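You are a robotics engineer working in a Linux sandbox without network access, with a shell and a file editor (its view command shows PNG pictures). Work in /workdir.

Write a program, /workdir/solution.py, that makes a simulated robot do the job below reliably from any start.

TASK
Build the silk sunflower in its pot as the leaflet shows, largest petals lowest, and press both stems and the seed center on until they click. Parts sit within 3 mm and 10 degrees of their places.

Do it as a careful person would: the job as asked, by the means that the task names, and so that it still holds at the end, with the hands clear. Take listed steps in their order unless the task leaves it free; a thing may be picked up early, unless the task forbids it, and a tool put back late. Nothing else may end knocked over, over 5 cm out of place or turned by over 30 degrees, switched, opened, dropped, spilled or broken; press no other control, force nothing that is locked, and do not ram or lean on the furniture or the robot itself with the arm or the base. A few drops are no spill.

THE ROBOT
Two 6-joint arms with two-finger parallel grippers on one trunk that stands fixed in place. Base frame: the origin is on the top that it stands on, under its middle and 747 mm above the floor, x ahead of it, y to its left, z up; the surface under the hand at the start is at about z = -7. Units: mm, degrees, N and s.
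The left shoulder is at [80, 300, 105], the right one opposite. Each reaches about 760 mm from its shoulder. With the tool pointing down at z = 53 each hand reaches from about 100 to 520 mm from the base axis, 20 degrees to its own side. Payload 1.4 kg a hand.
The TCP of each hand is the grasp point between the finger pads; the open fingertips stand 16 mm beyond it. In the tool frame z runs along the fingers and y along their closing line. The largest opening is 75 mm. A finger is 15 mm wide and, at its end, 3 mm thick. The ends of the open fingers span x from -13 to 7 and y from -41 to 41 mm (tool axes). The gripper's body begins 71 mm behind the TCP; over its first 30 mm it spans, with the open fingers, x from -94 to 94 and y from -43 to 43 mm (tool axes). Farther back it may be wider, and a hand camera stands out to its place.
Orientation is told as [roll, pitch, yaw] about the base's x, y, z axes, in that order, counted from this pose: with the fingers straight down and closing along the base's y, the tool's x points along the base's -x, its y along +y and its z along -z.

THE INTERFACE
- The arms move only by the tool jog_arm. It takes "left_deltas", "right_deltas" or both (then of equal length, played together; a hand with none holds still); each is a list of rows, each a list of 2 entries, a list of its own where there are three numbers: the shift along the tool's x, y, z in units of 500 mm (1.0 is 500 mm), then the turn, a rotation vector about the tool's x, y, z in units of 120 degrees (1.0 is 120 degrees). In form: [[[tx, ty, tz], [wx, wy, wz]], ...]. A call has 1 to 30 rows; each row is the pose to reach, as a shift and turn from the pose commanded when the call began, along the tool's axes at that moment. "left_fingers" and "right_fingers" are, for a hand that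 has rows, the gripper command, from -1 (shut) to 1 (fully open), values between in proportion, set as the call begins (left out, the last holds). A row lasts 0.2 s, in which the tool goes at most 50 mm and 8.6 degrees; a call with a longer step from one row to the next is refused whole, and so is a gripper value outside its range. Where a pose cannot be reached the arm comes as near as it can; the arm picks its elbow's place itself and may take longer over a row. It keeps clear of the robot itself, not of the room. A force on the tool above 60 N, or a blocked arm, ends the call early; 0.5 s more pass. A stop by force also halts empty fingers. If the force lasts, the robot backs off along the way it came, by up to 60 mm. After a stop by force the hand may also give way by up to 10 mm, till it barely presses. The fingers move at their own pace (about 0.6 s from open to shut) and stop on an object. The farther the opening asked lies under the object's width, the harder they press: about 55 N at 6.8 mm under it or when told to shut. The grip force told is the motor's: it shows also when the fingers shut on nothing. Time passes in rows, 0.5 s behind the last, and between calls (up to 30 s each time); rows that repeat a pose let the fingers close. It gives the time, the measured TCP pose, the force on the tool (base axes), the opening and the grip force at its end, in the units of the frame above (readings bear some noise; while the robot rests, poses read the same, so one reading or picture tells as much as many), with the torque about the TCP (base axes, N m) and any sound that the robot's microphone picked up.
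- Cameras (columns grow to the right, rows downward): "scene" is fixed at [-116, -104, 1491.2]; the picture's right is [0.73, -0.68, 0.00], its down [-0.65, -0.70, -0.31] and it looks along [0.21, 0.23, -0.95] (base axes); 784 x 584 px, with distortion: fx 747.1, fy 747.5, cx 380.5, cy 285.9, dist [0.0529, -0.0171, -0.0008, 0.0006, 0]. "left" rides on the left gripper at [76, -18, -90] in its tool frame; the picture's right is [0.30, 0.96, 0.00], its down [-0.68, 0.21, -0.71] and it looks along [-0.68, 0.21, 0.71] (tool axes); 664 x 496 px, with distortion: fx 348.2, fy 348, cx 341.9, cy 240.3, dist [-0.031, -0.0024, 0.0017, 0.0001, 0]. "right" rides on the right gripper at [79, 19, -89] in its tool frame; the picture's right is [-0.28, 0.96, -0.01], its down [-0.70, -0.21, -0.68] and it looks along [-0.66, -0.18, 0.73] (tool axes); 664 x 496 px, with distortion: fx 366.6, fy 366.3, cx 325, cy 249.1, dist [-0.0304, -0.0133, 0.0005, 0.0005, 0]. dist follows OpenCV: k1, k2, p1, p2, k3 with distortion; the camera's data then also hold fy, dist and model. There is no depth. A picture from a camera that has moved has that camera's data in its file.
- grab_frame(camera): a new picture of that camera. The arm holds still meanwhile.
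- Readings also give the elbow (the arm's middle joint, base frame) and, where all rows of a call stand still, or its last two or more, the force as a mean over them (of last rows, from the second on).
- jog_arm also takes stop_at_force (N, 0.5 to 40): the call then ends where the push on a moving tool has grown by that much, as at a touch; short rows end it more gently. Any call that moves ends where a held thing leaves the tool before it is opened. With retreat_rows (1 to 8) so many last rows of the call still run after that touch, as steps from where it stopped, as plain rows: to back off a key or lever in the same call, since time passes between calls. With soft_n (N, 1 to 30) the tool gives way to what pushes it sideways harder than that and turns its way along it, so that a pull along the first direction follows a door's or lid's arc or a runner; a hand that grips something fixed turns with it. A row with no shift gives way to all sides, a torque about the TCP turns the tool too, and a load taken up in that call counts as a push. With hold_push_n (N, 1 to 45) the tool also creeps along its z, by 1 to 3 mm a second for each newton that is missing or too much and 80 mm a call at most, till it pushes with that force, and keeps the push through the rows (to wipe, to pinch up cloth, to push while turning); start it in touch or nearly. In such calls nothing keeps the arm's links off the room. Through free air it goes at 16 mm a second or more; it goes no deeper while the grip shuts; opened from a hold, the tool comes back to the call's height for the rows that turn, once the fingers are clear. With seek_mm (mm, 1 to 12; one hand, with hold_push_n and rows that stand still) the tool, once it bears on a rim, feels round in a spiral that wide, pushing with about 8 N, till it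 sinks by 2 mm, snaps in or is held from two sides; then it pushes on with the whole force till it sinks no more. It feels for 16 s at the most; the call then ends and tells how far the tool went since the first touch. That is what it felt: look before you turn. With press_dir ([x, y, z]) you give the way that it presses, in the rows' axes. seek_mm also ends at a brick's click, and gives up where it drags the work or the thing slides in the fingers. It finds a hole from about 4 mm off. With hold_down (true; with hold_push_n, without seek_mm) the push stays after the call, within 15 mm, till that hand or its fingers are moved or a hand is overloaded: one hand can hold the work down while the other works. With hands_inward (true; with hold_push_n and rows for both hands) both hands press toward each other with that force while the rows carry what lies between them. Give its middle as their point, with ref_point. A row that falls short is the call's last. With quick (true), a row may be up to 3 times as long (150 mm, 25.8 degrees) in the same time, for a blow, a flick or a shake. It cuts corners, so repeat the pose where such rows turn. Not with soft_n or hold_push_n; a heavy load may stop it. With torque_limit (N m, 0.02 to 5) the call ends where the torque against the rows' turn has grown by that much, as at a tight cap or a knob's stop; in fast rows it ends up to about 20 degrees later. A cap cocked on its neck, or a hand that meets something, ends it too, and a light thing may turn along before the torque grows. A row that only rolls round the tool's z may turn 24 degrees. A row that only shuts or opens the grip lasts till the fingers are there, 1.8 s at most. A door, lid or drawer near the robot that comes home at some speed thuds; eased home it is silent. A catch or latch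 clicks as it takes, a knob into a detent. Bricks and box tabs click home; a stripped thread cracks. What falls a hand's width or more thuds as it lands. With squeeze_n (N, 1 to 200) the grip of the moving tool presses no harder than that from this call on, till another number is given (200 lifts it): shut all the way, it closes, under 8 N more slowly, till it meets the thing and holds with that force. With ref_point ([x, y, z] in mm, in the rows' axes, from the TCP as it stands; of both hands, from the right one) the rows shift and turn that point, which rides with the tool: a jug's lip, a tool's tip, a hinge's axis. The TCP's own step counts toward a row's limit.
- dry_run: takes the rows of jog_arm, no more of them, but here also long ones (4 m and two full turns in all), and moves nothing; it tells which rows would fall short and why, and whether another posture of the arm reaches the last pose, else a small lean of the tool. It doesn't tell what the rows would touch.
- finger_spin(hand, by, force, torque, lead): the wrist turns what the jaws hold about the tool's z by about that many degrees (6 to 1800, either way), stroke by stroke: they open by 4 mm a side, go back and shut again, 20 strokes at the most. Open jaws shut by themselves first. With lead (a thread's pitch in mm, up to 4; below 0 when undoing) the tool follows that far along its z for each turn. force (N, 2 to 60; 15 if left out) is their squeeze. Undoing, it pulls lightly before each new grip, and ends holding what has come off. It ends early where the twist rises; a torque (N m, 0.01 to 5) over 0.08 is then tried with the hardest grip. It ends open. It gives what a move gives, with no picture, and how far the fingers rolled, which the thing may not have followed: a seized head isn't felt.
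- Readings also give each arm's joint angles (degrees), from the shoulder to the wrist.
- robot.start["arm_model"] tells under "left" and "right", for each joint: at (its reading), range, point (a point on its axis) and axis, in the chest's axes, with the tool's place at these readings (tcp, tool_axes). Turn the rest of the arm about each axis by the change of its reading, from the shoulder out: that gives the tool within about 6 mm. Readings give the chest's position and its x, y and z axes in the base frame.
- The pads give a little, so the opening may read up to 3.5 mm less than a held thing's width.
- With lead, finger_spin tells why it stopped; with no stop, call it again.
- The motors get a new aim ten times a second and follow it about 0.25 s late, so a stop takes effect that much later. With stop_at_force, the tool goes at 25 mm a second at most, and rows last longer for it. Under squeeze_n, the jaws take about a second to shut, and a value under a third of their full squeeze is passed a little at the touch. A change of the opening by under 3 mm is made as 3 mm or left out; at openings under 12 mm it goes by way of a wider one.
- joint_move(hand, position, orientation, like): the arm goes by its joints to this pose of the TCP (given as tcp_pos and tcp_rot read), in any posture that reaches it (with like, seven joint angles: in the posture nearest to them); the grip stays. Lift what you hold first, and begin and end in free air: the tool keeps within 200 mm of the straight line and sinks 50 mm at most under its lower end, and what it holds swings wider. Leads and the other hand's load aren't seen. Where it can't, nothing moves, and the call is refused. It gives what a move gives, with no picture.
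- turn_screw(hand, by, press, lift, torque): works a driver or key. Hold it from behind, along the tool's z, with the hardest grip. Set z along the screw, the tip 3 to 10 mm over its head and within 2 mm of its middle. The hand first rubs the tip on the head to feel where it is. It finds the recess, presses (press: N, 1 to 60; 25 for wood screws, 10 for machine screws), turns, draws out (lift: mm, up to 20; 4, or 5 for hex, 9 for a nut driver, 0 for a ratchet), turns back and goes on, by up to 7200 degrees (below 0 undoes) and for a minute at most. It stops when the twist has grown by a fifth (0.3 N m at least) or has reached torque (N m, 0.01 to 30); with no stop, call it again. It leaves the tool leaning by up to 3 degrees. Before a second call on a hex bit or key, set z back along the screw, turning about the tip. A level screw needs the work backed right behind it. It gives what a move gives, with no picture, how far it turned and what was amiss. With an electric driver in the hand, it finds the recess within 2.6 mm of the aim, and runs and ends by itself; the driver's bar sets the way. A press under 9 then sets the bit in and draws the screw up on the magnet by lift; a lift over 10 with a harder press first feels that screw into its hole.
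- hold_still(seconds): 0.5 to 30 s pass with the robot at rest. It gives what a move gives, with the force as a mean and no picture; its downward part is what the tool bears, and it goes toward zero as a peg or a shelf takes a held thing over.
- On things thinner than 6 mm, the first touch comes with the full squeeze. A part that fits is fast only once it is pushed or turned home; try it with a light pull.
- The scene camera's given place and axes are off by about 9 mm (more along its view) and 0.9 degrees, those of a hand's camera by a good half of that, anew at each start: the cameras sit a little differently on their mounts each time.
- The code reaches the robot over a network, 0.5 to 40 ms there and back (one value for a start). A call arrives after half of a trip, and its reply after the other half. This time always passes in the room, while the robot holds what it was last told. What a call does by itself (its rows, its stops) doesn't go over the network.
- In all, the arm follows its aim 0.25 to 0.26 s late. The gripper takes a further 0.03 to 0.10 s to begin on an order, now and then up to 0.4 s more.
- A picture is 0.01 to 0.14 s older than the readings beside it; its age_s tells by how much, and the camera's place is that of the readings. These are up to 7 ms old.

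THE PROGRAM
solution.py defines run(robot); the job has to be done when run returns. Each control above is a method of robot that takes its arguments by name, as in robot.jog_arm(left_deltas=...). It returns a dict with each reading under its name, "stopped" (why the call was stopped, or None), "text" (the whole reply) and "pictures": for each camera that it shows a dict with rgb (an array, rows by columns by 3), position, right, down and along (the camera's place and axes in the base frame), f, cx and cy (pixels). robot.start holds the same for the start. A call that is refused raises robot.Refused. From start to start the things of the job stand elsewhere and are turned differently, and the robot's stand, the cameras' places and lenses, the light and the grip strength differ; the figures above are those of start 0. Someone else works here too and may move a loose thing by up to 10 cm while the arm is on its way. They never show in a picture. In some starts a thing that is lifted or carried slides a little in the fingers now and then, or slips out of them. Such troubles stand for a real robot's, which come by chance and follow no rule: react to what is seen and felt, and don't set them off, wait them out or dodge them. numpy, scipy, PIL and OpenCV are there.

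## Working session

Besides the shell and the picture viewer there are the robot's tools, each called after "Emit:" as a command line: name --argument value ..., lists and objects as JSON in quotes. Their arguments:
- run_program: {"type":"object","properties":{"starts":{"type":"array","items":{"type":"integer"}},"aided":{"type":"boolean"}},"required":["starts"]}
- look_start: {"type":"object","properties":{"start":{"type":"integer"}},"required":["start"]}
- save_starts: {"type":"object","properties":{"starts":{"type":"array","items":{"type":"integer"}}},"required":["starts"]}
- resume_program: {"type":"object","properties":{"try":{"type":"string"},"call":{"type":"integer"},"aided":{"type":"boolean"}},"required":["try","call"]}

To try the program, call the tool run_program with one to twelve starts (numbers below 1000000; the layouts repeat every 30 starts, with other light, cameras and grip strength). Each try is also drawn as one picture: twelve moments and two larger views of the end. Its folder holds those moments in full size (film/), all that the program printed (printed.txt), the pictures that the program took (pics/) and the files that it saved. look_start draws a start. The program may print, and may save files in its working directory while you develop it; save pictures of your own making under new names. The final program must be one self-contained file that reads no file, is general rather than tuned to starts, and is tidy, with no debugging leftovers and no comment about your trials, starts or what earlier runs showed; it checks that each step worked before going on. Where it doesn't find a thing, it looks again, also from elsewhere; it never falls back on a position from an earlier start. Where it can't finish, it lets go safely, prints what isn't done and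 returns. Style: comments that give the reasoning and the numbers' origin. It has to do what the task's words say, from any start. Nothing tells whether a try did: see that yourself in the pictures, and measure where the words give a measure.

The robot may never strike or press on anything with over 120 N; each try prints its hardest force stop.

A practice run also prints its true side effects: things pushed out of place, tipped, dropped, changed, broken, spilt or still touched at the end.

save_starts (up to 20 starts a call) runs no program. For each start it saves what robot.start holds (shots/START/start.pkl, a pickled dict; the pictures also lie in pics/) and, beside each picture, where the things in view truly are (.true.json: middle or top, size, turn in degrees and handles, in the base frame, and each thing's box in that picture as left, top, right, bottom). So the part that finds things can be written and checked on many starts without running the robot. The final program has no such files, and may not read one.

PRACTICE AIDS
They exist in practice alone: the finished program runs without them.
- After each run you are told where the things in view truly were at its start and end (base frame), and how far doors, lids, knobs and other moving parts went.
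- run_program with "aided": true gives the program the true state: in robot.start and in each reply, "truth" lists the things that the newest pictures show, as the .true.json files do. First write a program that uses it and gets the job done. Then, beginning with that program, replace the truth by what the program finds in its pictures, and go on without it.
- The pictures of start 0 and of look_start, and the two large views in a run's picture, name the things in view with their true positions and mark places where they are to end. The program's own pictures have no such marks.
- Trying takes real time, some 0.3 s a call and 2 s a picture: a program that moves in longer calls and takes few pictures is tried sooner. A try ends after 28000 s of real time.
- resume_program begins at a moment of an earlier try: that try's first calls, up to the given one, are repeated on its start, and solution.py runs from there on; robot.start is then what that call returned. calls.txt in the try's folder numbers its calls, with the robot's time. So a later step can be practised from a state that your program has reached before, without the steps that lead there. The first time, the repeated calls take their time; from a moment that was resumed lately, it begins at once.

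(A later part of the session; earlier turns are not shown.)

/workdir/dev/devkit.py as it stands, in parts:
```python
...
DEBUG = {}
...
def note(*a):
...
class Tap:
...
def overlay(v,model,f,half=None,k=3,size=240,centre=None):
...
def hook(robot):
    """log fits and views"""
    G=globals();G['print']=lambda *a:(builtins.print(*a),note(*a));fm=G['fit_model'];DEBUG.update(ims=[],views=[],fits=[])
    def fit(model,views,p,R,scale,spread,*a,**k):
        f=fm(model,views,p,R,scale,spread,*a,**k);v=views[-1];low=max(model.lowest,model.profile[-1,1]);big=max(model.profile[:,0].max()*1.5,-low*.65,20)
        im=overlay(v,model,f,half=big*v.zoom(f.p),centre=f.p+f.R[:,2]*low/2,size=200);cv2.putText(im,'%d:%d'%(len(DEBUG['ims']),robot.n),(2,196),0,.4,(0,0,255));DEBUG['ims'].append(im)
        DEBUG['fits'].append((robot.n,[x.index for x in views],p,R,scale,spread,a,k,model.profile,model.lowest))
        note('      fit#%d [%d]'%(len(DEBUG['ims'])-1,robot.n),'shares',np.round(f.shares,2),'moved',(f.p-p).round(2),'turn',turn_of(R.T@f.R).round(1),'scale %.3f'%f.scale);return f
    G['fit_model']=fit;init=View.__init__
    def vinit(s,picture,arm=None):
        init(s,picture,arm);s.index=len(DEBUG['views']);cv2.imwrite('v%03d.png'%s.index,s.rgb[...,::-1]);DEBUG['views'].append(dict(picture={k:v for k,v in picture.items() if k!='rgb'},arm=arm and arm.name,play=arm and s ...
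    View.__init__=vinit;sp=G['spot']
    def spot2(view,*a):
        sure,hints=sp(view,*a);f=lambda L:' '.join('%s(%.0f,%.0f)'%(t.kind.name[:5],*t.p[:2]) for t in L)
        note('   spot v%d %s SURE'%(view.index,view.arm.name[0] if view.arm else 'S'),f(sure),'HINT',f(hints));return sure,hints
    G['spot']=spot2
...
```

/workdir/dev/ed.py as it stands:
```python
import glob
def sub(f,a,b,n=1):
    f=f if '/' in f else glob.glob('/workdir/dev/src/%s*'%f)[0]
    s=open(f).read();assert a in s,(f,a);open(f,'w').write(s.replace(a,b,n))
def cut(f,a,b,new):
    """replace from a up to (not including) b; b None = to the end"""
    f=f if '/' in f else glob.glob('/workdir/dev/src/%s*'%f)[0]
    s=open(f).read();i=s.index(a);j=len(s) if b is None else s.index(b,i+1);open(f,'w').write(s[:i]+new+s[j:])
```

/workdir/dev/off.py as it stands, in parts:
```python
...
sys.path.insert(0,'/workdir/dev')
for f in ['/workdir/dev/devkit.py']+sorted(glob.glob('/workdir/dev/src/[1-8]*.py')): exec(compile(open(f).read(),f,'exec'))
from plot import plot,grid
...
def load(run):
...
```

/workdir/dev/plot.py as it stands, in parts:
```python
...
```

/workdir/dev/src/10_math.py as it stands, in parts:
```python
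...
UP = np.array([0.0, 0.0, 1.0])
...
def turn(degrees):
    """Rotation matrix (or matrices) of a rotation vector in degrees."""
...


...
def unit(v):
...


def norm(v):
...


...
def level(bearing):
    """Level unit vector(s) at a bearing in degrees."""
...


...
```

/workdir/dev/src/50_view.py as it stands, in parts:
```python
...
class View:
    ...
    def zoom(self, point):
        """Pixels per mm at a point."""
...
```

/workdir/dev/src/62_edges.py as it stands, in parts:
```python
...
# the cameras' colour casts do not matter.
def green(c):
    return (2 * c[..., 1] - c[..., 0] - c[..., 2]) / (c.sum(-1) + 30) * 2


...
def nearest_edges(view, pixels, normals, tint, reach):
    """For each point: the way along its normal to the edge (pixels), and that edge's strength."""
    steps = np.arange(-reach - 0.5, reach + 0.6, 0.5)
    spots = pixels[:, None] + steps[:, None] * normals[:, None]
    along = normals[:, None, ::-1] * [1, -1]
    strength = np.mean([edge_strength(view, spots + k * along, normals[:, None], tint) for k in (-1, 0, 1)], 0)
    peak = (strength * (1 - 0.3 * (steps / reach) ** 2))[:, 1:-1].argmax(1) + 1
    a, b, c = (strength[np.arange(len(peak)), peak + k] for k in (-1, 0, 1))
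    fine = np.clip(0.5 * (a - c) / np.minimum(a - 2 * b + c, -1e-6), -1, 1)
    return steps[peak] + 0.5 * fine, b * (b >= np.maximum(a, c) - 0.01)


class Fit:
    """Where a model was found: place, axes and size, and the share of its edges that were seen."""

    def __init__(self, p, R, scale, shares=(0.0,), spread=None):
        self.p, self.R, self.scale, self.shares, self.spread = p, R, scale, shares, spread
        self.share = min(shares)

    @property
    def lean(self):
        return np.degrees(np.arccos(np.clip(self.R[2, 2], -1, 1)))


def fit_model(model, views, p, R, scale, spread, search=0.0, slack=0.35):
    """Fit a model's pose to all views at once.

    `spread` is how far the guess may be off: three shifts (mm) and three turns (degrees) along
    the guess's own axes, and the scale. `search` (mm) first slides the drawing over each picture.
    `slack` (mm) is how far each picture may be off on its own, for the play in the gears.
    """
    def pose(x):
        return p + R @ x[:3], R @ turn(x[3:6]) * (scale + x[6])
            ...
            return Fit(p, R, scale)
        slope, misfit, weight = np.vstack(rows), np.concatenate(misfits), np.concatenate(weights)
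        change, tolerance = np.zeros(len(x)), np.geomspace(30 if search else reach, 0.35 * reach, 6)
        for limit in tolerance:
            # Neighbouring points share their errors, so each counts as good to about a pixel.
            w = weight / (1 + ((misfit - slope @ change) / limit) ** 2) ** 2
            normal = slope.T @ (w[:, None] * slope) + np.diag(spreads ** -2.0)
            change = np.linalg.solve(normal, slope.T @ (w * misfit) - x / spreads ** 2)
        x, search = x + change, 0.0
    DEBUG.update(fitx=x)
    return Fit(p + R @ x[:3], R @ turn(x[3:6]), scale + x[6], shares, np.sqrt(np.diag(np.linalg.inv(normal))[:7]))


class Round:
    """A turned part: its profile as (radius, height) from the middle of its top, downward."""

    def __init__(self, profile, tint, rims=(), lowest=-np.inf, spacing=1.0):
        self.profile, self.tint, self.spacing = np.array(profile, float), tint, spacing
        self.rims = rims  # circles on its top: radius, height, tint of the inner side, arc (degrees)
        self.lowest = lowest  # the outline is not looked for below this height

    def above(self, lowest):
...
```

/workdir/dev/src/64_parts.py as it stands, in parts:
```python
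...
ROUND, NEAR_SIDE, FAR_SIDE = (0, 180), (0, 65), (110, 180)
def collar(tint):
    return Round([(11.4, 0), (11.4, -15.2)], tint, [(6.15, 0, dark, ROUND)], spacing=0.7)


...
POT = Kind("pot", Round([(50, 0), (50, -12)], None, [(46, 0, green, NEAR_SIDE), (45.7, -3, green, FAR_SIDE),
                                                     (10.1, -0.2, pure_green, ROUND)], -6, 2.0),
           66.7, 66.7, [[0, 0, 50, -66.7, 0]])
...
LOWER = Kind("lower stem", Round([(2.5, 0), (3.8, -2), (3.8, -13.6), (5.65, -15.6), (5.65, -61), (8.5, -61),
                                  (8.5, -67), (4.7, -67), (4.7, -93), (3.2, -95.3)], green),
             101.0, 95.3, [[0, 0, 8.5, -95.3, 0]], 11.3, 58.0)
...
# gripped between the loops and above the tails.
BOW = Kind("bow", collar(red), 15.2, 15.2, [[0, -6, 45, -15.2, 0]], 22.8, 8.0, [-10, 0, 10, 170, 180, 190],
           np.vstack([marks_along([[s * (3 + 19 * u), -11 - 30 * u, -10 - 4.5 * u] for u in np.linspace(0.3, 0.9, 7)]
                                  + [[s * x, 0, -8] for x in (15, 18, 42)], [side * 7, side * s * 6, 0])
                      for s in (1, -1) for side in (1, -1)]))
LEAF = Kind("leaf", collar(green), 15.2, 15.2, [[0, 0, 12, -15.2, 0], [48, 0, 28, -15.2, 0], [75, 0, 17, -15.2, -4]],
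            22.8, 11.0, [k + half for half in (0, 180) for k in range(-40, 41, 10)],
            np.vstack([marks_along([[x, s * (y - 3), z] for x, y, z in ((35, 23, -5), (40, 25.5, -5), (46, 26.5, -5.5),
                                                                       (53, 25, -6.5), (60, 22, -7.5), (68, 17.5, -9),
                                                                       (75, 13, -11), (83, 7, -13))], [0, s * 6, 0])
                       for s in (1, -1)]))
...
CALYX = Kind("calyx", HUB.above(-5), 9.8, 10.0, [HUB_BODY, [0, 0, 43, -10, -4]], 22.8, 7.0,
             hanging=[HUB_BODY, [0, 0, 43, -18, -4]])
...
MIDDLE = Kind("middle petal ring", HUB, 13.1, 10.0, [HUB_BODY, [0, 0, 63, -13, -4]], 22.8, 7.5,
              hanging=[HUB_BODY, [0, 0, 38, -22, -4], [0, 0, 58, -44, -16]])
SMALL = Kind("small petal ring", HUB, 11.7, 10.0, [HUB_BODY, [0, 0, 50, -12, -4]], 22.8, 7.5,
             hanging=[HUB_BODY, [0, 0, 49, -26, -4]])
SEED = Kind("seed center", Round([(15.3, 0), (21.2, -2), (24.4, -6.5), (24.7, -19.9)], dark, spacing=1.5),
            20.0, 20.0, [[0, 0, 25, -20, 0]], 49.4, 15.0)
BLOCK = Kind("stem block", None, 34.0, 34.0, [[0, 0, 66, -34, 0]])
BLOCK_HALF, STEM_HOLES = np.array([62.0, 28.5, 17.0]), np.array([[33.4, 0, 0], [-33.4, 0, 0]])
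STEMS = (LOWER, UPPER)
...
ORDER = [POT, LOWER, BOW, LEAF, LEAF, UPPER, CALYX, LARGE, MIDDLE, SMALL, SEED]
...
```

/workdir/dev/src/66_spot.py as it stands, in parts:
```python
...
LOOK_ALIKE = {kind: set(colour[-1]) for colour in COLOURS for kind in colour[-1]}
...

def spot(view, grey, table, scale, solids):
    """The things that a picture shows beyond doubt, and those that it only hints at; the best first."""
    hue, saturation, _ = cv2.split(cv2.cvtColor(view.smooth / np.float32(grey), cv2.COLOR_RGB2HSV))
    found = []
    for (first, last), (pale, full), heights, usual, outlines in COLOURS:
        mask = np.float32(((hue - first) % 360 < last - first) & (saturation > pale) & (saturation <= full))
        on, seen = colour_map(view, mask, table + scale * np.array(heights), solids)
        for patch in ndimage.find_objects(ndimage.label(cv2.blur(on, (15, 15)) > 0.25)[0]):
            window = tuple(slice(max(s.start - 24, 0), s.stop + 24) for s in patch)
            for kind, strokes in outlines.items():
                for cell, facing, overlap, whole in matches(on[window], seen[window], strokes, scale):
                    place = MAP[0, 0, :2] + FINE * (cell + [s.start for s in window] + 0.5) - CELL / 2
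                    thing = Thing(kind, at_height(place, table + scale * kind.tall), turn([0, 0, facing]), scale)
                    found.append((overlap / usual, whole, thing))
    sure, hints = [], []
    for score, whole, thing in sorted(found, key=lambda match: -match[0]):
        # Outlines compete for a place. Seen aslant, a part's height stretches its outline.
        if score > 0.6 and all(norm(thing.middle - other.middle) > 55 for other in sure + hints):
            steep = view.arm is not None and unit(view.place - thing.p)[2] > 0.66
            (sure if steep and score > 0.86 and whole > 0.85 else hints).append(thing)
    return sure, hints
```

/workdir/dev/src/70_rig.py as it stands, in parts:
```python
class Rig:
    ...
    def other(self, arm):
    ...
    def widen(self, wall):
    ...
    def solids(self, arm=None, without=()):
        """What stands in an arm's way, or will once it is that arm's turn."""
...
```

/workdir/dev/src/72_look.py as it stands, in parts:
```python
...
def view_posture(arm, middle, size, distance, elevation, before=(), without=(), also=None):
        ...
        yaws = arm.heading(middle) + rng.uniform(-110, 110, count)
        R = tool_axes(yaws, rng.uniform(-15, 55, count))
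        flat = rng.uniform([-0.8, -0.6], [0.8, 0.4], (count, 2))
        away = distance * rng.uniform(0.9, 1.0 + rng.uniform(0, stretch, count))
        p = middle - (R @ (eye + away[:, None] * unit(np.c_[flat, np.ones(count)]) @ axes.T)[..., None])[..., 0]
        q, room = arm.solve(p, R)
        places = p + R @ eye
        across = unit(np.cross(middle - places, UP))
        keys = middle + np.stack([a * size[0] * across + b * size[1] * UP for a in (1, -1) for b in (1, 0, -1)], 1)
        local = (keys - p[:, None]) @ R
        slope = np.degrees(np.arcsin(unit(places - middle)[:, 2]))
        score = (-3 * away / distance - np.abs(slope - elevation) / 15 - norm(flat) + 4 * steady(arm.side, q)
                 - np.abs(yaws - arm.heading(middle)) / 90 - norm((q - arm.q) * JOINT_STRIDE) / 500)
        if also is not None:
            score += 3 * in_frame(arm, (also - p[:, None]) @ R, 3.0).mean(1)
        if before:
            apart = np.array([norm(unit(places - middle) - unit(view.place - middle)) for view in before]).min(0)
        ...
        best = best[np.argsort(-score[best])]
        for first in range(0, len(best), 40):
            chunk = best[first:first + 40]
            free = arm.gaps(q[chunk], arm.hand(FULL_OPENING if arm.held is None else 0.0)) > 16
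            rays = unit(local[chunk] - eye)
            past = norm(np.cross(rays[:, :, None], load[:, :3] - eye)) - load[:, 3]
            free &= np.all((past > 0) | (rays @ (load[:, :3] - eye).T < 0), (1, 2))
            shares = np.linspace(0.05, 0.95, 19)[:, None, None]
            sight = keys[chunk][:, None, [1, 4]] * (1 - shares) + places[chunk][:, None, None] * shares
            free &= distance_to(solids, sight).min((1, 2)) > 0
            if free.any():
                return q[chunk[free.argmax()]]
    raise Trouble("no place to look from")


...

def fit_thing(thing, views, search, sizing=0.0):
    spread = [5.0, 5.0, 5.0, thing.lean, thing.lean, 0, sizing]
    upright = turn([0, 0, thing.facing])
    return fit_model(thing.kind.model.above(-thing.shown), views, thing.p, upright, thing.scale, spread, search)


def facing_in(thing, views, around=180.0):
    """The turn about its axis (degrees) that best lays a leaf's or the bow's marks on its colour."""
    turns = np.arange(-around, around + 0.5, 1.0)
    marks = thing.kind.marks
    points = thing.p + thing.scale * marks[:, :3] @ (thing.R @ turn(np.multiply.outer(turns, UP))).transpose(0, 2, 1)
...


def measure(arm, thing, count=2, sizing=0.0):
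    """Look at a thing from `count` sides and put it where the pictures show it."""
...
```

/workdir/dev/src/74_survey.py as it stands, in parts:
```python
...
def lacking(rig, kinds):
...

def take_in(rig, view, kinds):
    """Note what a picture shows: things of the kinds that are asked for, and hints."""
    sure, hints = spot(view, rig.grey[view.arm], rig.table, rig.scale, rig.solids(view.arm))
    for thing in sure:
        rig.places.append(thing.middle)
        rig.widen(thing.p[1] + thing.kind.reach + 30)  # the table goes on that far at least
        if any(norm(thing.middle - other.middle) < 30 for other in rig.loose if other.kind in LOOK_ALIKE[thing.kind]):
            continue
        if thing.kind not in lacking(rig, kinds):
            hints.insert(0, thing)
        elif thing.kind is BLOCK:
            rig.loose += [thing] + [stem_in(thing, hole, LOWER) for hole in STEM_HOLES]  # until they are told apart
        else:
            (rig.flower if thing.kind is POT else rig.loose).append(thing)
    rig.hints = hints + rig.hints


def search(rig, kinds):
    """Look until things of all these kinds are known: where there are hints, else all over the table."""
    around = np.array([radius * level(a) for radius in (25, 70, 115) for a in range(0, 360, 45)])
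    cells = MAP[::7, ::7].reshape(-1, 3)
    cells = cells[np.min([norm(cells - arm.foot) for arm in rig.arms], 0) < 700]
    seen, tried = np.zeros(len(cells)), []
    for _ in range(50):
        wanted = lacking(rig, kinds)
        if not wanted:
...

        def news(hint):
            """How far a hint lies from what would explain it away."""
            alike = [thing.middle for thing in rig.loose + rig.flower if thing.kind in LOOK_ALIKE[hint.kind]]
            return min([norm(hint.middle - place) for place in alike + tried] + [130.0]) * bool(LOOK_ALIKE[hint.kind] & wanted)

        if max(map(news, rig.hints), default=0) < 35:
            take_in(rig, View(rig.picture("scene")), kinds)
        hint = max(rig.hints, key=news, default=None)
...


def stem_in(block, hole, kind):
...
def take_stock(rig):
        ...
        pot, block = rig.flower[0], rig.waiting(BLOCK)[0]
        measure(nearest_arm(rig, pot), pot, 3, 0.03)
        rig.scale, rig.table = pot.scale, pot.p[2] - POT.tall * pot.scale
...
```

```bash
cd /workdir && cut -c1-200 runs/020_start24/notes.txt | grep -v "  *$^" | sed -n 1,22p; cut -c1-200 runs/020_start28/notes.txt | grep spot | sed -n 1,20p
```

```text
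   spot v0 S SURE  HINT leaf(444,-434) leaf(251,-409) seed (371,-654) calyx(494,-79) stem (344,-304) pot(266,-201) small(66,-126) middl(576,94) large(329,16)
   spot v1 S SURE  HINT leaf(449,-434) leaf(251,-409) seed (371,-654) calyx(494,-79) stem (344,-304) small(66,-126) pot(266,-201) middl(576,94) large(329,16)
   spot v18 S SURE  HINT leaf(449,-434) leaf(251,-409) seed (371,-654) calyx(494,-79) stem (344,-304) small(66,-126) pot(266,-201) middl(576,94) large(329,16)
   spot v35 S SURE  HINT leaf(449,-434) seed (371,-654) calyx(494,-79) small(66,-126) pot(266,-201) middl(576,94) large(329,16) bow(204,-561) stem (361,-301)
   spot v36 r SURE pot(271,-204) stem (354,-301) HINT leaf(461,-429) bow(196,-559) seed (391,-649) leaf(541,-46)
      fit#0 [76] shares [0.48] moved [-0.64  2.59  1.09] turn [ 0.4 -0.6 -0. ] scale 1.000
      fit#1 [78] shares [0.52 0.5 ] moved [-0.02 -0.14  0.26] turn [ 0.9 -0.8 -0. ] scale 0.998
      fit#2 [80] shares [0.47 0.48 0.29] moved [ 0.22  1.4  -1.58] turn [ 0.6 -0.9 -0. ] scale 1.011
      fit#3 [82] shares [0.48 0.55 0.46] moved [ 0.63  0.19 -0.37] turn [ 1.  -0.8 -0. ] scale 0.999
   spot v41 r SURE leaf(456,-426) HINT seed (391,-644)
   spot v42 r SURE seed (389,-649) HINT bow(221,-561)
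   spot v43 r SURE bow(219,-561) HINT leaf(264,-409)
   spot v44 r SURE bow(221,-559) leaf(264,-409) seed (389,-649) HINT leaf(454,-429)
   spot v45 r SURE calyx(491,-76) pot(271,-199) large(326,14) HINT middl(564,96)
   spot v46 l SURE middl(566,99) HINT small(324,46)
   spot v47 r SURE calyx(491,-74) small(71,-131) large(324,11) HINT pot(269,-201)
      fit#4 [102] shares [0.36] moved [-1.28 -4.07 -3.46] turn [-1.9  0.4  0. ] scale 0.999
      fit#5 [102] shares [0.31] moved [-2.67  3.41 -6.32] turn [ 0.4 -0.   0. ] scale 0.999
      fit#6 [102] shares [0.94] moved [-6.18  7.73  2.41] turn [ 0.8  0.8 -0. ] scale 0.999
      fit#7 [102] shares [0.98] moved [-4.41 -3.31  3.02] turn [0.6 0.8 0. ] scale 0.999
      fit#8 [104] shares [0.47] moved [ 2.7  -3.32 -0.48] turn [ 0.1  0.1 -0. ] scale 0.999
      fit#9 [104] shares [0.31] moved [-4.05  4.49 -2.32] turn [ 0.6 -0.2  0. ] scale 0.999
   spot v0 S SURE  HINT bow(396,-116) stem (379,34) leaf(411,-309) pot(309,181) seed (266,-116) leaf(479,314) small(651,399)
   spot v1 S SURE  HINT bow(396,-116) calyx(514,341) stem (396,34) leaf(411,-309) seed (266,-116) leaf(141,-71)
   spot v18 S SURE  HINT bow(396,-116) calyx(514,339) stem (399,34) leaf(411,-309) seed (266,-116) leaf(141,-71) seed (344,26) small(651,399)
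   spot v35 S SURE  HINT bow(396,-116) leaf(411,-309) leaf(134,21) seed (266,-116) stem (379,31) seed (441,34)
   spot v36 r SURE bow(371,-166) leaf(119,-19) stem (361,-21) HINT pot(294,96)
   spot v37 l SURE  HINT calyx(494,244) middl(644,266) pot(289,99) large(341,271) small(449,594)
   spot v38 l SURE pot(294,94) HINT bow(371,-169) leaf(476,199) large(346,269)
   spot v42 r SURE seed (244,-159) bow(369,-166) HINT stem (361,-26)
   spot v43 l SURE calyx(491,241) large(341,271) HINT middl(629,266)
   spot v44 l SURE calyx(494,246) middl(634,269) HINT large(341,269)
   spot v45 l SURE  HINT small(444,581)
   spot v46 r SURE bow(366,-164) leaf(126,-19) pot(291,96) HINT seed (244,-159) leaf(541,234) small(351,246)
   spot v47 r SURE leaf(369,-349) HINT 
   spot v48 l SURE middl(634,269) HINT calyx(496,246)
   spot v49 S SURE  HINT bow(394,-126) calyx(509,321) pot(299,164) leaf(406,-319) seed (266,-129) leaf(134,9)
   spot v50 l SURE bow(369,-166) seed (244,-161) HINT leaf(374,-359) leaf(116,-24)
   spot v51 S SURE  HINT bow(394,-124) calyx(509,321) pot(299,164) leaf(406,-319) seed (266,-129) leaf(134,9) seed (429,721)
   spot v52 l SURE calyx(491,244) middl(631,266) large(339,269) HINT small(446,581)
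   spot v53 S SURE  HINT bow(394,-124) calyx(509,321) pot(299,164) leaf(406,-319) seed (266,-129) leaf(134,9) small(644,379)
   spot v54 r SURE  HINT leaf(366,-344)
```

View /workdir/runs/020_start24/fits0.jpg

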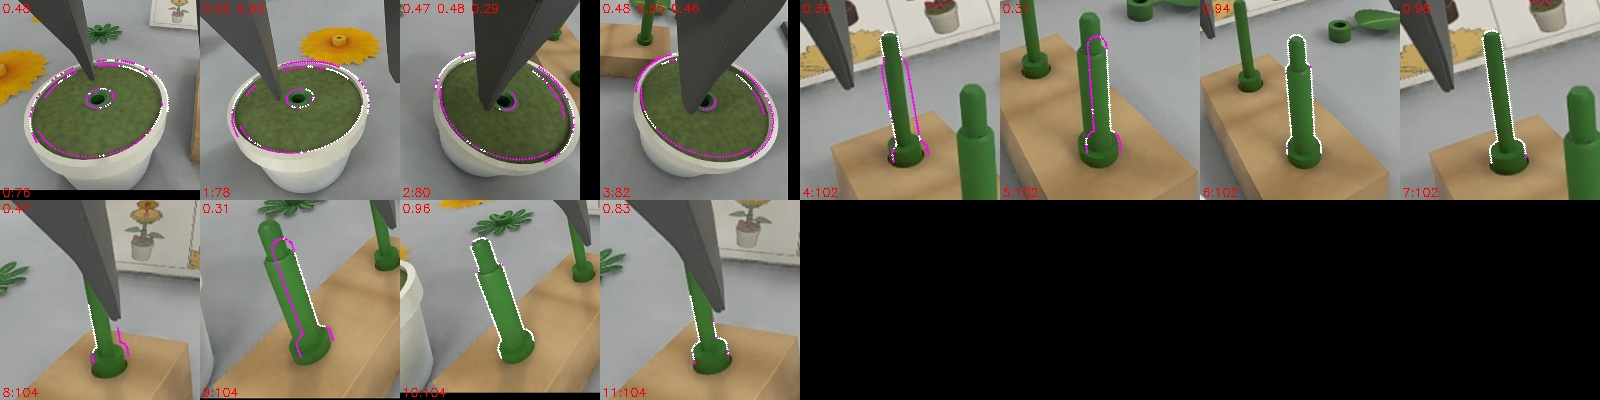

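```bash
cd /workdir && cat > dev/t.py <<'E'
from ed import *
cut('72','def fit_thing','def facing_in','''def fit_thing(thing, views, search, sizing=False):
    spread = [5.0, 5.0, 5.0, thing.lean, thing.lean, 0, 0.02 * sizing]
    model, upright = thing.kind.model.above(-thing.shown), turn([0, 0, thing.facing])
    return max((fit_model(model, views, thing.p, upright, scale, spread, search)
                for scale in (np.arange(0.93, 1.09, 0.015) if sizing else [thing.scale])), key=lambda fit: sum(fit.shares))


''')
sub('72','def measure(arm, thing, count=2, sizing=0.0)','def measure(arm, thing, count=2, sizing=False)')
sub('72','for a in (1, -1) for b in (1, 0, -1)], 1)','''
                                  for b in (0, 1, -1) for a in (0, 1, -1)], 1)''')
sub('72','* UP \n','* UP\n')
sub('72','[:, None, [1, 4]]','[:, None, :3]')
sub('74','pot, 3, 0.03)','pot, 3, sizing=True)')
cut('66','def spot(','    hue,','''class Sighting:
    """A thing in one picture: its overlap against a true match's, and the share of it in sight."""

    def __init__(self, thing, score, whole):
        self.thing, self.score, self.whole = thing, score, whole


def spot(view, grey, table, scale, solids):
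    """What a picture seems to show, the best match first."""
''')
sub('66','found.append((overlap / usual, whole, thing))','found.append(Sighting(thing, overlap / usual, whole))')
cut('66','    sure, hints = [], []',None,'''    kept = []  # outlines compete for a place
    for match in sorted(found, key=lambda match: -match.score):
        if match.score > 0.6 and all(norm(match.thing.middle - other.thing.middle) > 55 for other in kept):
            kept.append(match)
    return kept
''')
cut('74','def take_in','def search','''def take_in(rig, view, kinds):
    """Note what a picture shows: sure things of the kinds that are asked for, and hints.

    The scene camera's place is off by centimetres, and seen aslant a part's height stretches its
    outline; so only a hand camera's steep view of a whole thing is sure.
    """
    hints = []
    for match in spot(view, rig.grey[view.arm], rig.table, rig.scale, rig.solids(view.arm)):
        thing, kind = match.thing, match.thing.kind
        if view.arm is not None and match.score > (0.86 if kind in (SEED, BLOCK) else 0.7):
            rig.widen(thing.p[1] + kind.reach + 30)  # the room goes on that far at least
        if any(norm(thing.middle - other.middle) < 30 for other in rig.loose if other.kind in LOOK_ALIKE[kind]):
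            continue
        sure = view.arm is not None and unit(view.place - thing.p)[2] > 0.66 and match.score > 0.86 and match.whole > 0.85
        if not sure or kind not in lacking(rig, kinds):
            hints.append(thing)
            continue
        rig.places.append(thing.middle)
        (rig.flower if kind is POT else rig.loose).append(thing)
        if kind is BLOCK:
            rig.loose += [stem_in(thing, hole, LOWER) for hole in STEM_HOLES]  # until they are told apart
    rig.hints = hints + rig.hints


''')
cut('74','        def news(hint)','        if max(map','''        def news(hint):
            """How far a hint lies from the known things that it could be; less after each look at it."""
            alike = [norm(hint.middle - thing.middle) for thing in rig.loose if thing.kind in LOOK_ALIKE[hint.kind]]
            looks = sum(norm(hint.middle - place) < 40 for place in tried)
            return min(alike + [130.0]) * 0.4 ** looks * bool(LOOK_ALIKE[hint.kind] & wanted)

''')
cut('/workdir/dev/devkit.py',"        sure,hints=sp(","    G['spot']","""        L=sp(view,*a)
        note('   spot v%d %s'%(view.index,view.arm.name[0] if view.arm else 'S'),' '.join('%s(%.0f,%.0f)%.2f/%.1f'%(t.thing.kind.name[:5],*t.thing.p[:2],t.score,t.whole) for t in L));return L
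""")
E
cd dev && python3 t.py; grep -h "fit#" ../runs/018_start16/printed.txt | cut -c7-75 | awk '{printf "%s | ", $0; if (NR%2==0) print ""}' | sed 's/  */ /g; s/turn[^|]*|/|/g; s/shares //g; s/moved //g; s/fit//g' | head -60
```

```text
#0 [72] [0.93] [ 0.92 -4.98 -1.01] | #1 [74] [0.94 0.89] [ 2.35 -1.85 -2.69] | 
#2 [76] [0.92 0.78 0.8 ] [-0.29 0.31 0.24] | #3 [78] [0.87] [-5.25 -0.45 0.51] | 
#4 [80] [0.79 0.75] [0.49 2.14 1.06] | #5 [82] [0.88] [ 0.02 -0.02 -0.03] | 
#6 [93] [0.72] [ 0.14 0.18 -0.07] | #7 [110] [0.39] [-1.31 -0.91 -0.04] | 
#8 [112] [0.93] [-0.18 -0.17 -0.05] | #9 [114] [0.91 0.84] [0.38 0.03 0.09] | 
#10 [116] [0.37] [ 0.13 -0.23 0.38] | #11 [167] [0.84] [ 3.07 -1.22 1.36] | 
#12 [169] [0.56 0.64] [-3.21 1.08 1.1 ] | #13 [172] [0.78] [-11.66 -6.19 1.29] | 
#14 [174] [0.51 0.57] [-0.88 0.53 1.45] | #15 [176] [0.81] [ 0.59 -0.52 0.13] | 
#16 [186] [0.73] [ 0.23 -0.21 0.11] | #17 [189] [0.45] [ 0.53 -0. 0.6 ] | 
#18 [192] [0.92] [-0.3 -1.29 -0.83] | #19 [194] [0.92 0.9 ] [ 0.11 0.07 -0.04] | 
#20 [196] [0.47] [ 0.12 0.19 -0.1 ] | #21 [249] [0.44] [ 0.96 1. -0.78] | 
#22 [251] [0.43 0.52] [-0.01 -0.03 0.18] | #23 [253] [0.95] [-5.28 -6.46 -0.46] | 
#24 [255] [0.6 0.58] [-1.99 0.33 2.02] | #25 [257] [0.86] [0.38 0.08 0.06] | 
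#26 [268] [0.76] [-0.05 -0.17 -0.12] | #27 [271] [0.69] [ 0.31 -0.24 0.07] | 
#28 [273] [0.94] [0.7 1.66 0.38] | #29 [275] [0.86 0.94] [ 0.11 1.52 -0.18] | 
#30 [277] [0.77] [ 0.08 0.23 -0.14] | #31 [330] [0.63] [0.99 0.07 0.74] | 
#32 [332] [0.57 0.61] [-0.38 -0.6 0.12] | #33 [337] [0.97] [-11.3 -0.95 0.48] | 
#34 [339] [0.49 0.39] [0.15 2.03 2.18] | #35 [341] [0.65 0.64] [0.42 1.72 2.08] | 
#36 [343] [0.5] [ 0.17 -0.07 -0.06] | #37 [351] [0.49] [ 0.44 -0.06 0.08] | 
#38 [354] [0.61] [ 0. -1.45 -0.14] | #39 [356] [0.58] [ 4. 0.35 -0.76] | 
#40 [358] [0.54 0.51] [-2.28 2.4 1.22] | #41 [360] [0.6] [ 0.01 -0.13 -0.09] | 
#42 [407] [0.46] [ 1.39 -0.54 -0.21] | #43 [409] [0.48 0.53] [-0.61 0.69 1.02] | 
#44 [411] [0.99] [-5.11 -2.02 0.83] | #45 [413] [0.95 0.63] [-0.47 1.53 0.41] | 
#46 [415] [0.84] [ 0.36 0.24 -0.01] | #47 [426] [0.73] [ 0.38 0.35 -0.1 ] | 
#48 [441] [0.36] [-0.5 -0.14 -0.15] | #49 [443] [0.86] [ 4.42 -1.96 -0.75] | 
#50 [445] [0.67 0.63] [-2.36 -1.18 1. ] | #51 [447] [0.63] [ 0.02 -0.18 -0.05] | 
#52 [495] [0.88] [ 5.02 -1.33 0.21] | #53 [497] [0.86 0.7 ] [ 0.12 -0.01 0.05] | 
#54 [499] [0.8] [11.01 -6.37 -4.88] | #55 [501] [0.75 0.75] [ 0.93 0.63 -0.76] | 
#56 [503] [0.72] [ 0.65 -0.17 0.28] | #57 [519] [0.49] [ 0.23 -0.1 0.01] | 
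#58 [522] [0.46] [ 0.14 -0.1 0.41] | #59 [524] [0.84] [-2.18 -1.17 0.24] | 
#60 [526] [0.73 0.74] [0.47 1. 0.21] | #61 [528] [0.42] [-0.01 -0.03 0.04] | 
#62 [571] [0.67] [-2.37 0.96 1.06] | #63 [573] [0.54 0.6 ] [ 1.52 -0.99 -0.86] | 
#64 [575] [0.87] [ 3.92 1.29 -0.54] | #65 [577] [0.89 0.84] [ 0.12 -0. -0.03] | 
#66 [579] [0.8] [ 0.24 -0.75 -0.14] | #67 [591] [0.84] [ 0.28 -0.48 -0.11] | 
#68 [594] [0.66] [ 0.87 -0.45 -0.02] | #69 [597] [0.79] [ 1.09 -2.7 -1.38] | 
#70 [599] [0.75 0.89] [0.36 1.81 1.06] | #71 [601] [0.68] [-0.14 -0.28 0.17] | 
#72 [646] [0.6] [-0.74 -0.88 -0.23] | #73 [648] [0.58 0.54] [ 0.33 -0.13 0.16] | 
#74 [650] [0.86] [ 8.13 5.16 -2.18] | #75 [652] [0.85 0.84] [-0.06 -0.02 -0.1 ] | 
#76 [654] [0.88] [-0.12 -0.43 -0.09] | #77 [664] [0.8] [-0.28 -0.07 0. ] | 
#78 [667] [0.58] [1.02 0.66 0.38] | #79 [669] [0.73] [ 3. -1.38 2.14] | 
#80 [671] [0.73 0.85] [-2.25 0.73 -1.64] | #81 [673] [0.53] [0.1 0.08 0.08] | 
#82 [708] [0.46] [ 1.19 -1.08 -3.58] | #83 [710] [0.47 0.41] [-2.03 2.09 2.22] | 
#84 [712] [0.43 0.45] [-0.76 0.63 1.14] | #85 [715] [0.78] [14.07 -4.3 -4.03] | 
#86 [717] [0.79 0.81] [ 1.05 1.17 -0.91] | #87 [719] [0.69] [-0.14 -0.09 0.02] | 
#88 [730] [0.68] [-0.54 -0.04 -0.25] | #89 [733] [0.55] [ 1.11 -0.74 0.18] | 
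#90 [736] [1.] [ 0.56 -1.38 -0.87] | #91 [738] [1. 0.96] [0.05 0.84 0.73] | 
#92 [740] [0.53] [ 0.06 0.12 -0.23] | #93 [781] [0.53] [0.03 0.19 1.48] | 
#94 [783] [0.43 0.52] [ 1.38 -1.14 -1.56] | #95 [785] [0.8] [-3.33 -3.51 0.09] | 
#96 [787] [0.44 0.87] [-0.98 -0.21 1.14] | #97 [789] [0.5] [ 0.03 -0.03 -0.09] | 
#98 [800] [0.37] [ 0.14 -0.37 -0.12] | #99 [803] [0.5] [ 0.29 -0.86 -0.14] | 
#100 [805] [0.94] [ 1.87 -1.37 0.33] | #101 [807] [0.97 0.94] [ 0.49 -0.06 -0.44] | 
#102 [809] [0.59] [ 0.11 -0.35 -0.18] | #103 [870] [0.83] [ 0.52 -1.65 0.07] | 
#104 [872] [0.84 0.74] [0.13 0.23 0.21] | 
```

```bash
cd /workdir && cat > dev/t.py <<'E'
exec(open('/workdir/dev/off.py').read())
rig,V,d=load('runs/018_start16');ims=[]
for i,K in ((14,BOW),(24,LEAF),(34,LEAF),(96,SEED),(12,LOWER),(50,LOWER)):
    n,vi,p,R,scale,spread,a,k,prof,low=d['fits'][i];m=K.model.above(low);vs=[V[j] for j in vi]
    f=fit_model(m,vs,p,R,scale,spread,*a,**k);print(i,np.round(f.shares,2),DEBUG['fitx'],[v.reading[1].round() for v in vs])
    ims.append(np.vstack([overlay(v,m,f,half=max(m.profile[:,0].max()*1.6,20)*v.zoom(f.p),centre=f.p-7*UP,size=300) for v in vs]))
    f=fit_model(m,vs,f.p,R,scale,spread,2.);print('   again',np.round(f.shares,2),DEBUG['fitx'])
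cv2.imwrite('viz/a.jpg',np.hstack(ims))
E
python3 dev/t.py
```

```text
14 [0.51 0.57] [ 0.74 -0.72  1.45  0.02  0.09 -0.   -0.   -0.68 -0.54  0.07 -0.23 -0.01  0.52 -0.09 -0.14] [np.float64(3.0), np.float64(2.0)]
   again [0.53 0.56] [-0.    0.    0.01  0.03  0.09 -0.   -0.   -0.67 -0.57  0.07 -0.24  0.    0.51 -0.09 -0.14]
24 [0.6  0.58] [ 1.6  -1.22  2.02  0.08  0.02 -0.   -0.   -0.59 -0.01 -0.09 -0.3   0.36  0.25 -0.12 -0.3 ] [np.float64(31.0), np.float64(24.0)]
   again [0.59 0.6 ] [-0.   -0.02  0.    0.07  0.04 -0.   -0.   -0.64 -0.01 -0.09 -0.3   0.33  0.22 -0.12 -0.32]
34 [0.49 0.39] [ 0.17 -2.03  2.18  0.08 -0.1  -0.   -0.   -0.89 -1.08 -0.07 -0.32 -0.58  1.17 -0.14 -0.28] [np.float64(45.0), np.float64(55.0)]
   again [0.49 0.39] [-0.01 -0.01  0.02  0.08 -0.08 -0.   -0.   -0.92 -1.11 -0.08 -0.33 -0.59  1.12 -0.15 -0.28]
96 [0.44 0.87] [ 0.21 -0.98  1.14 -0.19  0.08 -0.   -0.    0.39  0.51 -0.29  0.   -1.23 -0.21 -0.15  0.  ] [np.float64(29.0), np.float64(33.0)]
   again [0.42 0.86] [ 0.   -0.02  0.   -0.17  0.08 -0.   -0.    0.38  0.51 -0.29  0.   -1.2  -0.21 -0.16  0.  ]
12 [0.56 0.64] [-3.22  1.06  1.1  -0.23  0.24 -0.   -0.    0.29  0.27  0.   -0.33 -0.46 -0.12  0.   -0.35] [np.float64(-8.0), np.float64(-8.0)]
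   again [0.55 0.62] [-0.08  0.05  0.03 -0.2   0.2  -0.   -0.    0.25  0.22  0.   -0.31 -0.37 -0.09  0.   -0.35]
50 [0.67 0.63] [-2.36 -1.2   1.   -0.01 -0.03  0.   -0.    0.1   0.17  0.   -0.1  -0.13 -0.14  0.   -0.17] [np.float64(-18.0), np.float64(-33.0)]
   again [0.67 0.6 ] [-0.04 -0.    0.01 -0.02 -0.02  0.   -0.    0.08  0.16  0.   -0.1  -0.08 -0.14  0.   -0.17]
```

View /workdir/viz/a.jpg

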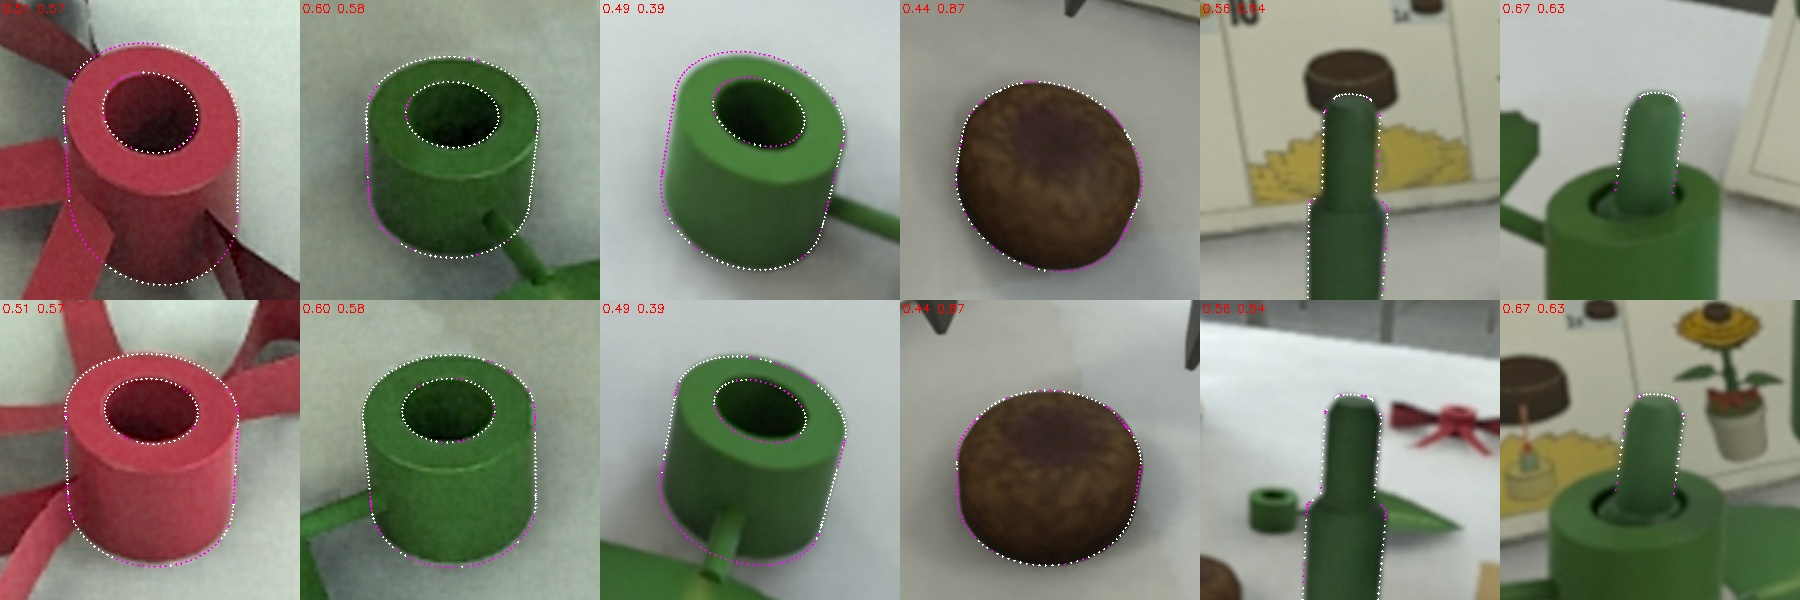

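```bash
cd /workdir && cat > dev/t.py <<'E'
exec(open('/workdir/dev/off.py').read())
for run in ('018_start16','018_start1','018_start7'):
  rig,V,d=load('runs/'+run);print(run,[t['size'] for t in d['log'][0][2]['truth'] if 'planter' in t['name'] or 'seed' in t['name']])
  for i,(n,vi,p,R,scale,spread,a,k,prof,low) in enumerate(d['fits']):
    if len(vi)!=2 or p[2]>25: continue
    K=[K for K in ORDER if K.model.profile.shape==prof.shape and np.allclose(K.model.profile,prof)];vs=[V[j] for j in vi]
    f0,K=max([(fit_model(x.model.above(low),vs,p,R,scale,spread,*a,**k),x) for x in K],key=lambda x:x[0].share);m=K.model.above(low)
    f=fit_model(m,vs,p,R,scale,spread[:6]+[.03],*a,**k);print(i,K.name[:6],np.round(f0.shares,2),np.round(f.shares,2),'scale %.3f %.3f'%(scale,f.scale),(f.p-f0.p),DEBUG['fitx'][7:])
E
python3 dev/t.py
```

```text
018_start16 [[100.0, 100.0, 67.0], [50.0, 50.0, 20.0]]
14 bow [0.51 0.57] [0.77 0.86] scale 1.003 0.989 [-0.26 -0.03  0.16] [-0.27 -0.45  0.18 -0.04 -0.32  0.42 -0.01 -0.06]
24 leaf [0.6  0.58] [0.94 0.94] scale 1.003 0.981 [-0.25 -0.19  0.27] [-0.21 -0.23 -0.01 -0.01 -0.15  0.04  0.06  0.02]
34 leaf [0.49 0.39] [0.97 0.97] scale 1.003 0.981 [-0.22  0.22  0.31] [-0.25 -1.24  0.08 -0.05 -0.93  0.69  0.05 -0.12]
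35 leaf [0.65 0.64] [0.96 0.95] scale 1.003 0.971 [-0.71  1.49  1.29] [ 0.05 -1.2   0.1  -0.03 -0.4   1.04  0.09 -0.17]
55 calyx [0.75 0.75] [0.77 0.81] scale 1.003 1.007 [ 0.02  0.07 -0.06] [-0.11 -0.46 -0.11  0.05 -0.17  0.51 -0.1   0.09]
65 large  [0.89 0.84] [0.82 0.87] scale 1.003 0.999 [-0.02 -0.01  0.02] [-0.05 -0.03  0.09  0.08 -0.29  0.07 -0.07 -0.03]
75 large  [0.85 0.84] [0.86 0.84] scale 1.003 1.003 [ 0.01  0.02 -0.01] [-0.14  0.37 -0.09  0.09 -0.04 -0.23 -0.06  0.11]
86 large  [0.79 0.81] [0.83 0.79] scale 1.003 1.004 [-0.02  0.02 -0.03] [-0.46 -0.92 -0.14  0.13 -0.64  0.88 -0.13 -0.09]
96 seed c [0.44 0.87] [0.77 0.85] scale 1.003 0.992 [-0.45  0.35  0.3 ] [-0.45  0.27 -0.1   0.   -0.55 -0.36  0.09  0.  ]
018_start1 [[105.0, 105.0, 70.0], [52.0, 52.0, 21.0]]
14 bow [0.59 0.66] [0.7 0.7] scale 1.050 1.033 [-0.32  0.24  0.28] [ 0.18 -0.23  0.11 -0.09 -0.11  0.19  0.12  0.03]
26 leaf [0.72 0.62] [0.94 0.88] scale 1.050 1.028 [-0.65  0.14  0.57] [ 0.11 -0.21  0.01  0.05 -0.09  0.22  0.07 -0.02]
37 leaf [0.65 0.56] [0.87 0.97] scale 1.050 1.033 [-0.24  0.35  0.38] [ 0.11  0.01  0.03 -0.06 -0.   -0.17 -0.03 -0.09]
57 calyx [0.87 0.95] [0.9  0.93] scale 1.050 1.048 [-0.03 -0.01  0.02] [ 0.1   0.56  0.02 -0.07  0.28 -0.34  0.09  0.05]
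67 calyx [0.79 0.75] [0.85 0.74] scale 1.050 1.063 [ 0.06  0.33 -0.12] [ 0.03  0.41 -0.    0.21 -0.09 -0.09 -0.   -0.01]
018_start7 [[97.0, 97.0, 65.0], [48.0, 48.0, 19.0]]
```

```bash
cd /workdir && cat > dev/t.py <<'E'
exec(open('/workdir/dev/off.py').read())
src=open('dev/src/62_edges.py').read().replace("        x, search = x + change, 0.0\n","        x, search = x + change, 0.0\n        print(reach,x,np.round(shares,2),len(w),w.sum().round(),np.percentile(misfit,[10,30,50,70,90]))\n")
exec(src[:src.index('def green')]+src[src.index('def fit_model'):src.index('class Round')])
rig,V,d=load('runs/018_start16')
n,vi,p,R,scale,spread,a,k,prof,low=d['fits'][24];vs=[V[j] for j in vi]
f=fit_model(LEAF.model.above(low),vs,p,R,scale,spread,*a,**k)
E
python3 dev/t.py
```

```text
4.0 [ 1.39 -1.42  1.87  0.13  0.11  0.   -0.   -1.19 -0.01 -0.14 -0.41  0.55  0.13 -0.12 -0.44] [0.99 0.07] 414 385.0 [-5.72 -0.17  0.03  0.31  4.94]
3.0 [ 1.42 -1.38  1.89  0.14  0.1  -0.   -0.   -1.1  -0.02 -0.13 -0.41  0.52  0.17 -0.12 -0.44] [0.99 0.95] 414 373.0 [-0.31 -0.14 -0.04  0.08  0.22]
2.0 [ 1.49 -1.31  1.93  0.12  0.1   0.   -0.   -0.91 -0.   -0.13 -0.38  0.48  0.25 -0.13 -0.4 ] [0.78 0.76] 414 271.0 [-0.33 -0.14  0.    0.08  0.2 ]
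2.0 [ 1.52 -1.27  1.94  0.13  0.07 -0.   -0.   -0.82 -0.01 -0.13 -0.39  0.47  0.26 -0.13 -0.38] [0.78 0.7 ] 414 263.0 [-0.43 -0.17 -0.04  0.04  0.16]
1.5 [ 1.6  -1.22  2.02  0.08  0.02 -0.   -0.   -0.59 -0.01 -0.09 -0.3   0.36  0.25 -0.12 -0.3 ] [0.6  0.58] 414 195.0 [-0.4  -0.11 -0.04  0.03  0.14]
```

```bash
cd /workdir && cat > dev/t2.py <<'E'
from ed import *
cut('62','    peak = (strength','class Fit','''    peaks = strength[:, 1:-1] * (strength[:, 1:-1] >= np.maximum(strength[:, :-2], strength[:, 2:]))
    peak = (peaks * (1 - 0.3 * (steps[1:-1] / reach) ** 2)).argmax(1)
    a, b, c = (strength[np.arange(len(peak)), peak + k] for k in range(3))
    fine = np.clip(0.5 * (a - c) / np.minimum(a - 2 * b + c, -1e-6), -1, 1)
    return steps[peak + 1] + 0.5 * fine, peaks[np.arange(len(peak)), peak]


''')
sub('64','Round([(11.4, 0), (11.4, -15.2)], tint, [(6.15, 0, dark, ROUND)]','Round([(11.2, 0), (11.2, -14.95)], tint, [(6.05, 0, dark, ROUND)]')
sub('64','collar(red), 15.2, 15.2','collar(red), 15.0, 15.0');sub('64','collar(green), 15.2, 15.2','collar(green), 15.0, 15.0');sub('64','-15.2','-15',9)
sub('64','22.8, 8.0','22.4, 8.0');sub('64','22.8, 11.0','22.4, 11.0')
E
cd dev; python3 t2.py; cd ..; cat > dev/t.py <<'E'
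exec(open('/workdir/dev/off.py').read())
rng=np.random.default_rng(0)
for run in ('018_start16','018_start1'):
  rig,V,d=load('runs/'+run);out={}
  for i,(n,vi,p,R,scale,spread,a,k,prof,low) in enumerate(d['fits']):
    K=[K for K in ORDER if K.model.profile.shape==prof.shape and np.allclose(K.model.profile,prof,atol=.4) and K not in (CALYX,MIDDLE,SMALL)];vs=[V[j] for j in vi]
    f0,K=max([(fit_model(x.model.above(low),vs,p,R,scale,spread,*a,**k),x) for x in set(K)],key=lambda x:x[0].share);m=K.model.above(low)
    w=fit_model(m,vs[-1:],p+45*level(rng.uniform(0,360)),R,scale,spread,*a,**k)
    key=K.name[:5]+(' hold' if len(a)>1 else ' flower' if f0.p[2]>70 and K not in STEMS else ' pick' if spread[0]<1 else '')
    out.setdefault(key,[]).append((f0.share,w.share))
  print(run,'; '.join('%s %.2f/%.2f w%.2f'%(k,np.min(v,0)[0],np.median(v,0)[0],np.max(v,0)[1]) for k,v in out.items()))
E
python3 dev/t.py
```

```text
018_start16 pot 0.90/0.91 w0.15; lower 0.67/0.92 w0.57; lower pick 0.98/0.99 w0.00; lower hold 0.78/0.89 w0.01; bow 0.83/0.83 w0.50; bow pick 0.81/0.84 w0.05; bow hold 0.76/0.76 w0.15; bow flower 0.52/0.54 w0.25; leaf 0.96/0.98 w0.22; leaf pick 0.83/0.95 w0.05; leaf hold 0.77/0.83 w0.20; leaf flower 0.58/0.67 w0.32; upper 0.85/0.93 w0.68; upper pick 0.89/0.93 w0.00; upper hold 0.98/0.99 w0.04; large 0.87/0.95 w0.42; large pick 0.78/0.91 w0.31; large hold 0.57/0.70 w0.65; large flower 0.52/0.65 w0.42; seed  0.98/0.99 w0.08; seed  pick 0.99/1.00 w0.25; seed  hold 0.91/0.93 w0.20; seed  flower 0.96/0.97 w0.23
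018_start1 pot 0.93/0.97 w0.18; lower 0.84/0.90 w0.56; lower pick 0.86/0.89 w0.01; lower hold 0.66/0.78 w0.08; bow 0.82/0.82 w0.28; bow pick 0.80/0.84 w0.07; bow hold 0.88/0.90 w0.20; bow flower 0.53/0.61 w0.29; leaf 0.95/0.96 w0.18; leaf pick 0.96/0.97 w0.03; leaf hold 0.89/0.94 w0.09; leaf flower 0.60/0.68 w0.17; upper 0.89/0.90 w0.40; upper pick 0.95/0.97 w0.00; upper hold 0.98/0.99 w0.02; large 0.91/0.96 w0.38; large pick 0.83/0.93 w0.13; large hold 0.63/0.84 w0.17; large flower 0.64/0.66 w0.31
```

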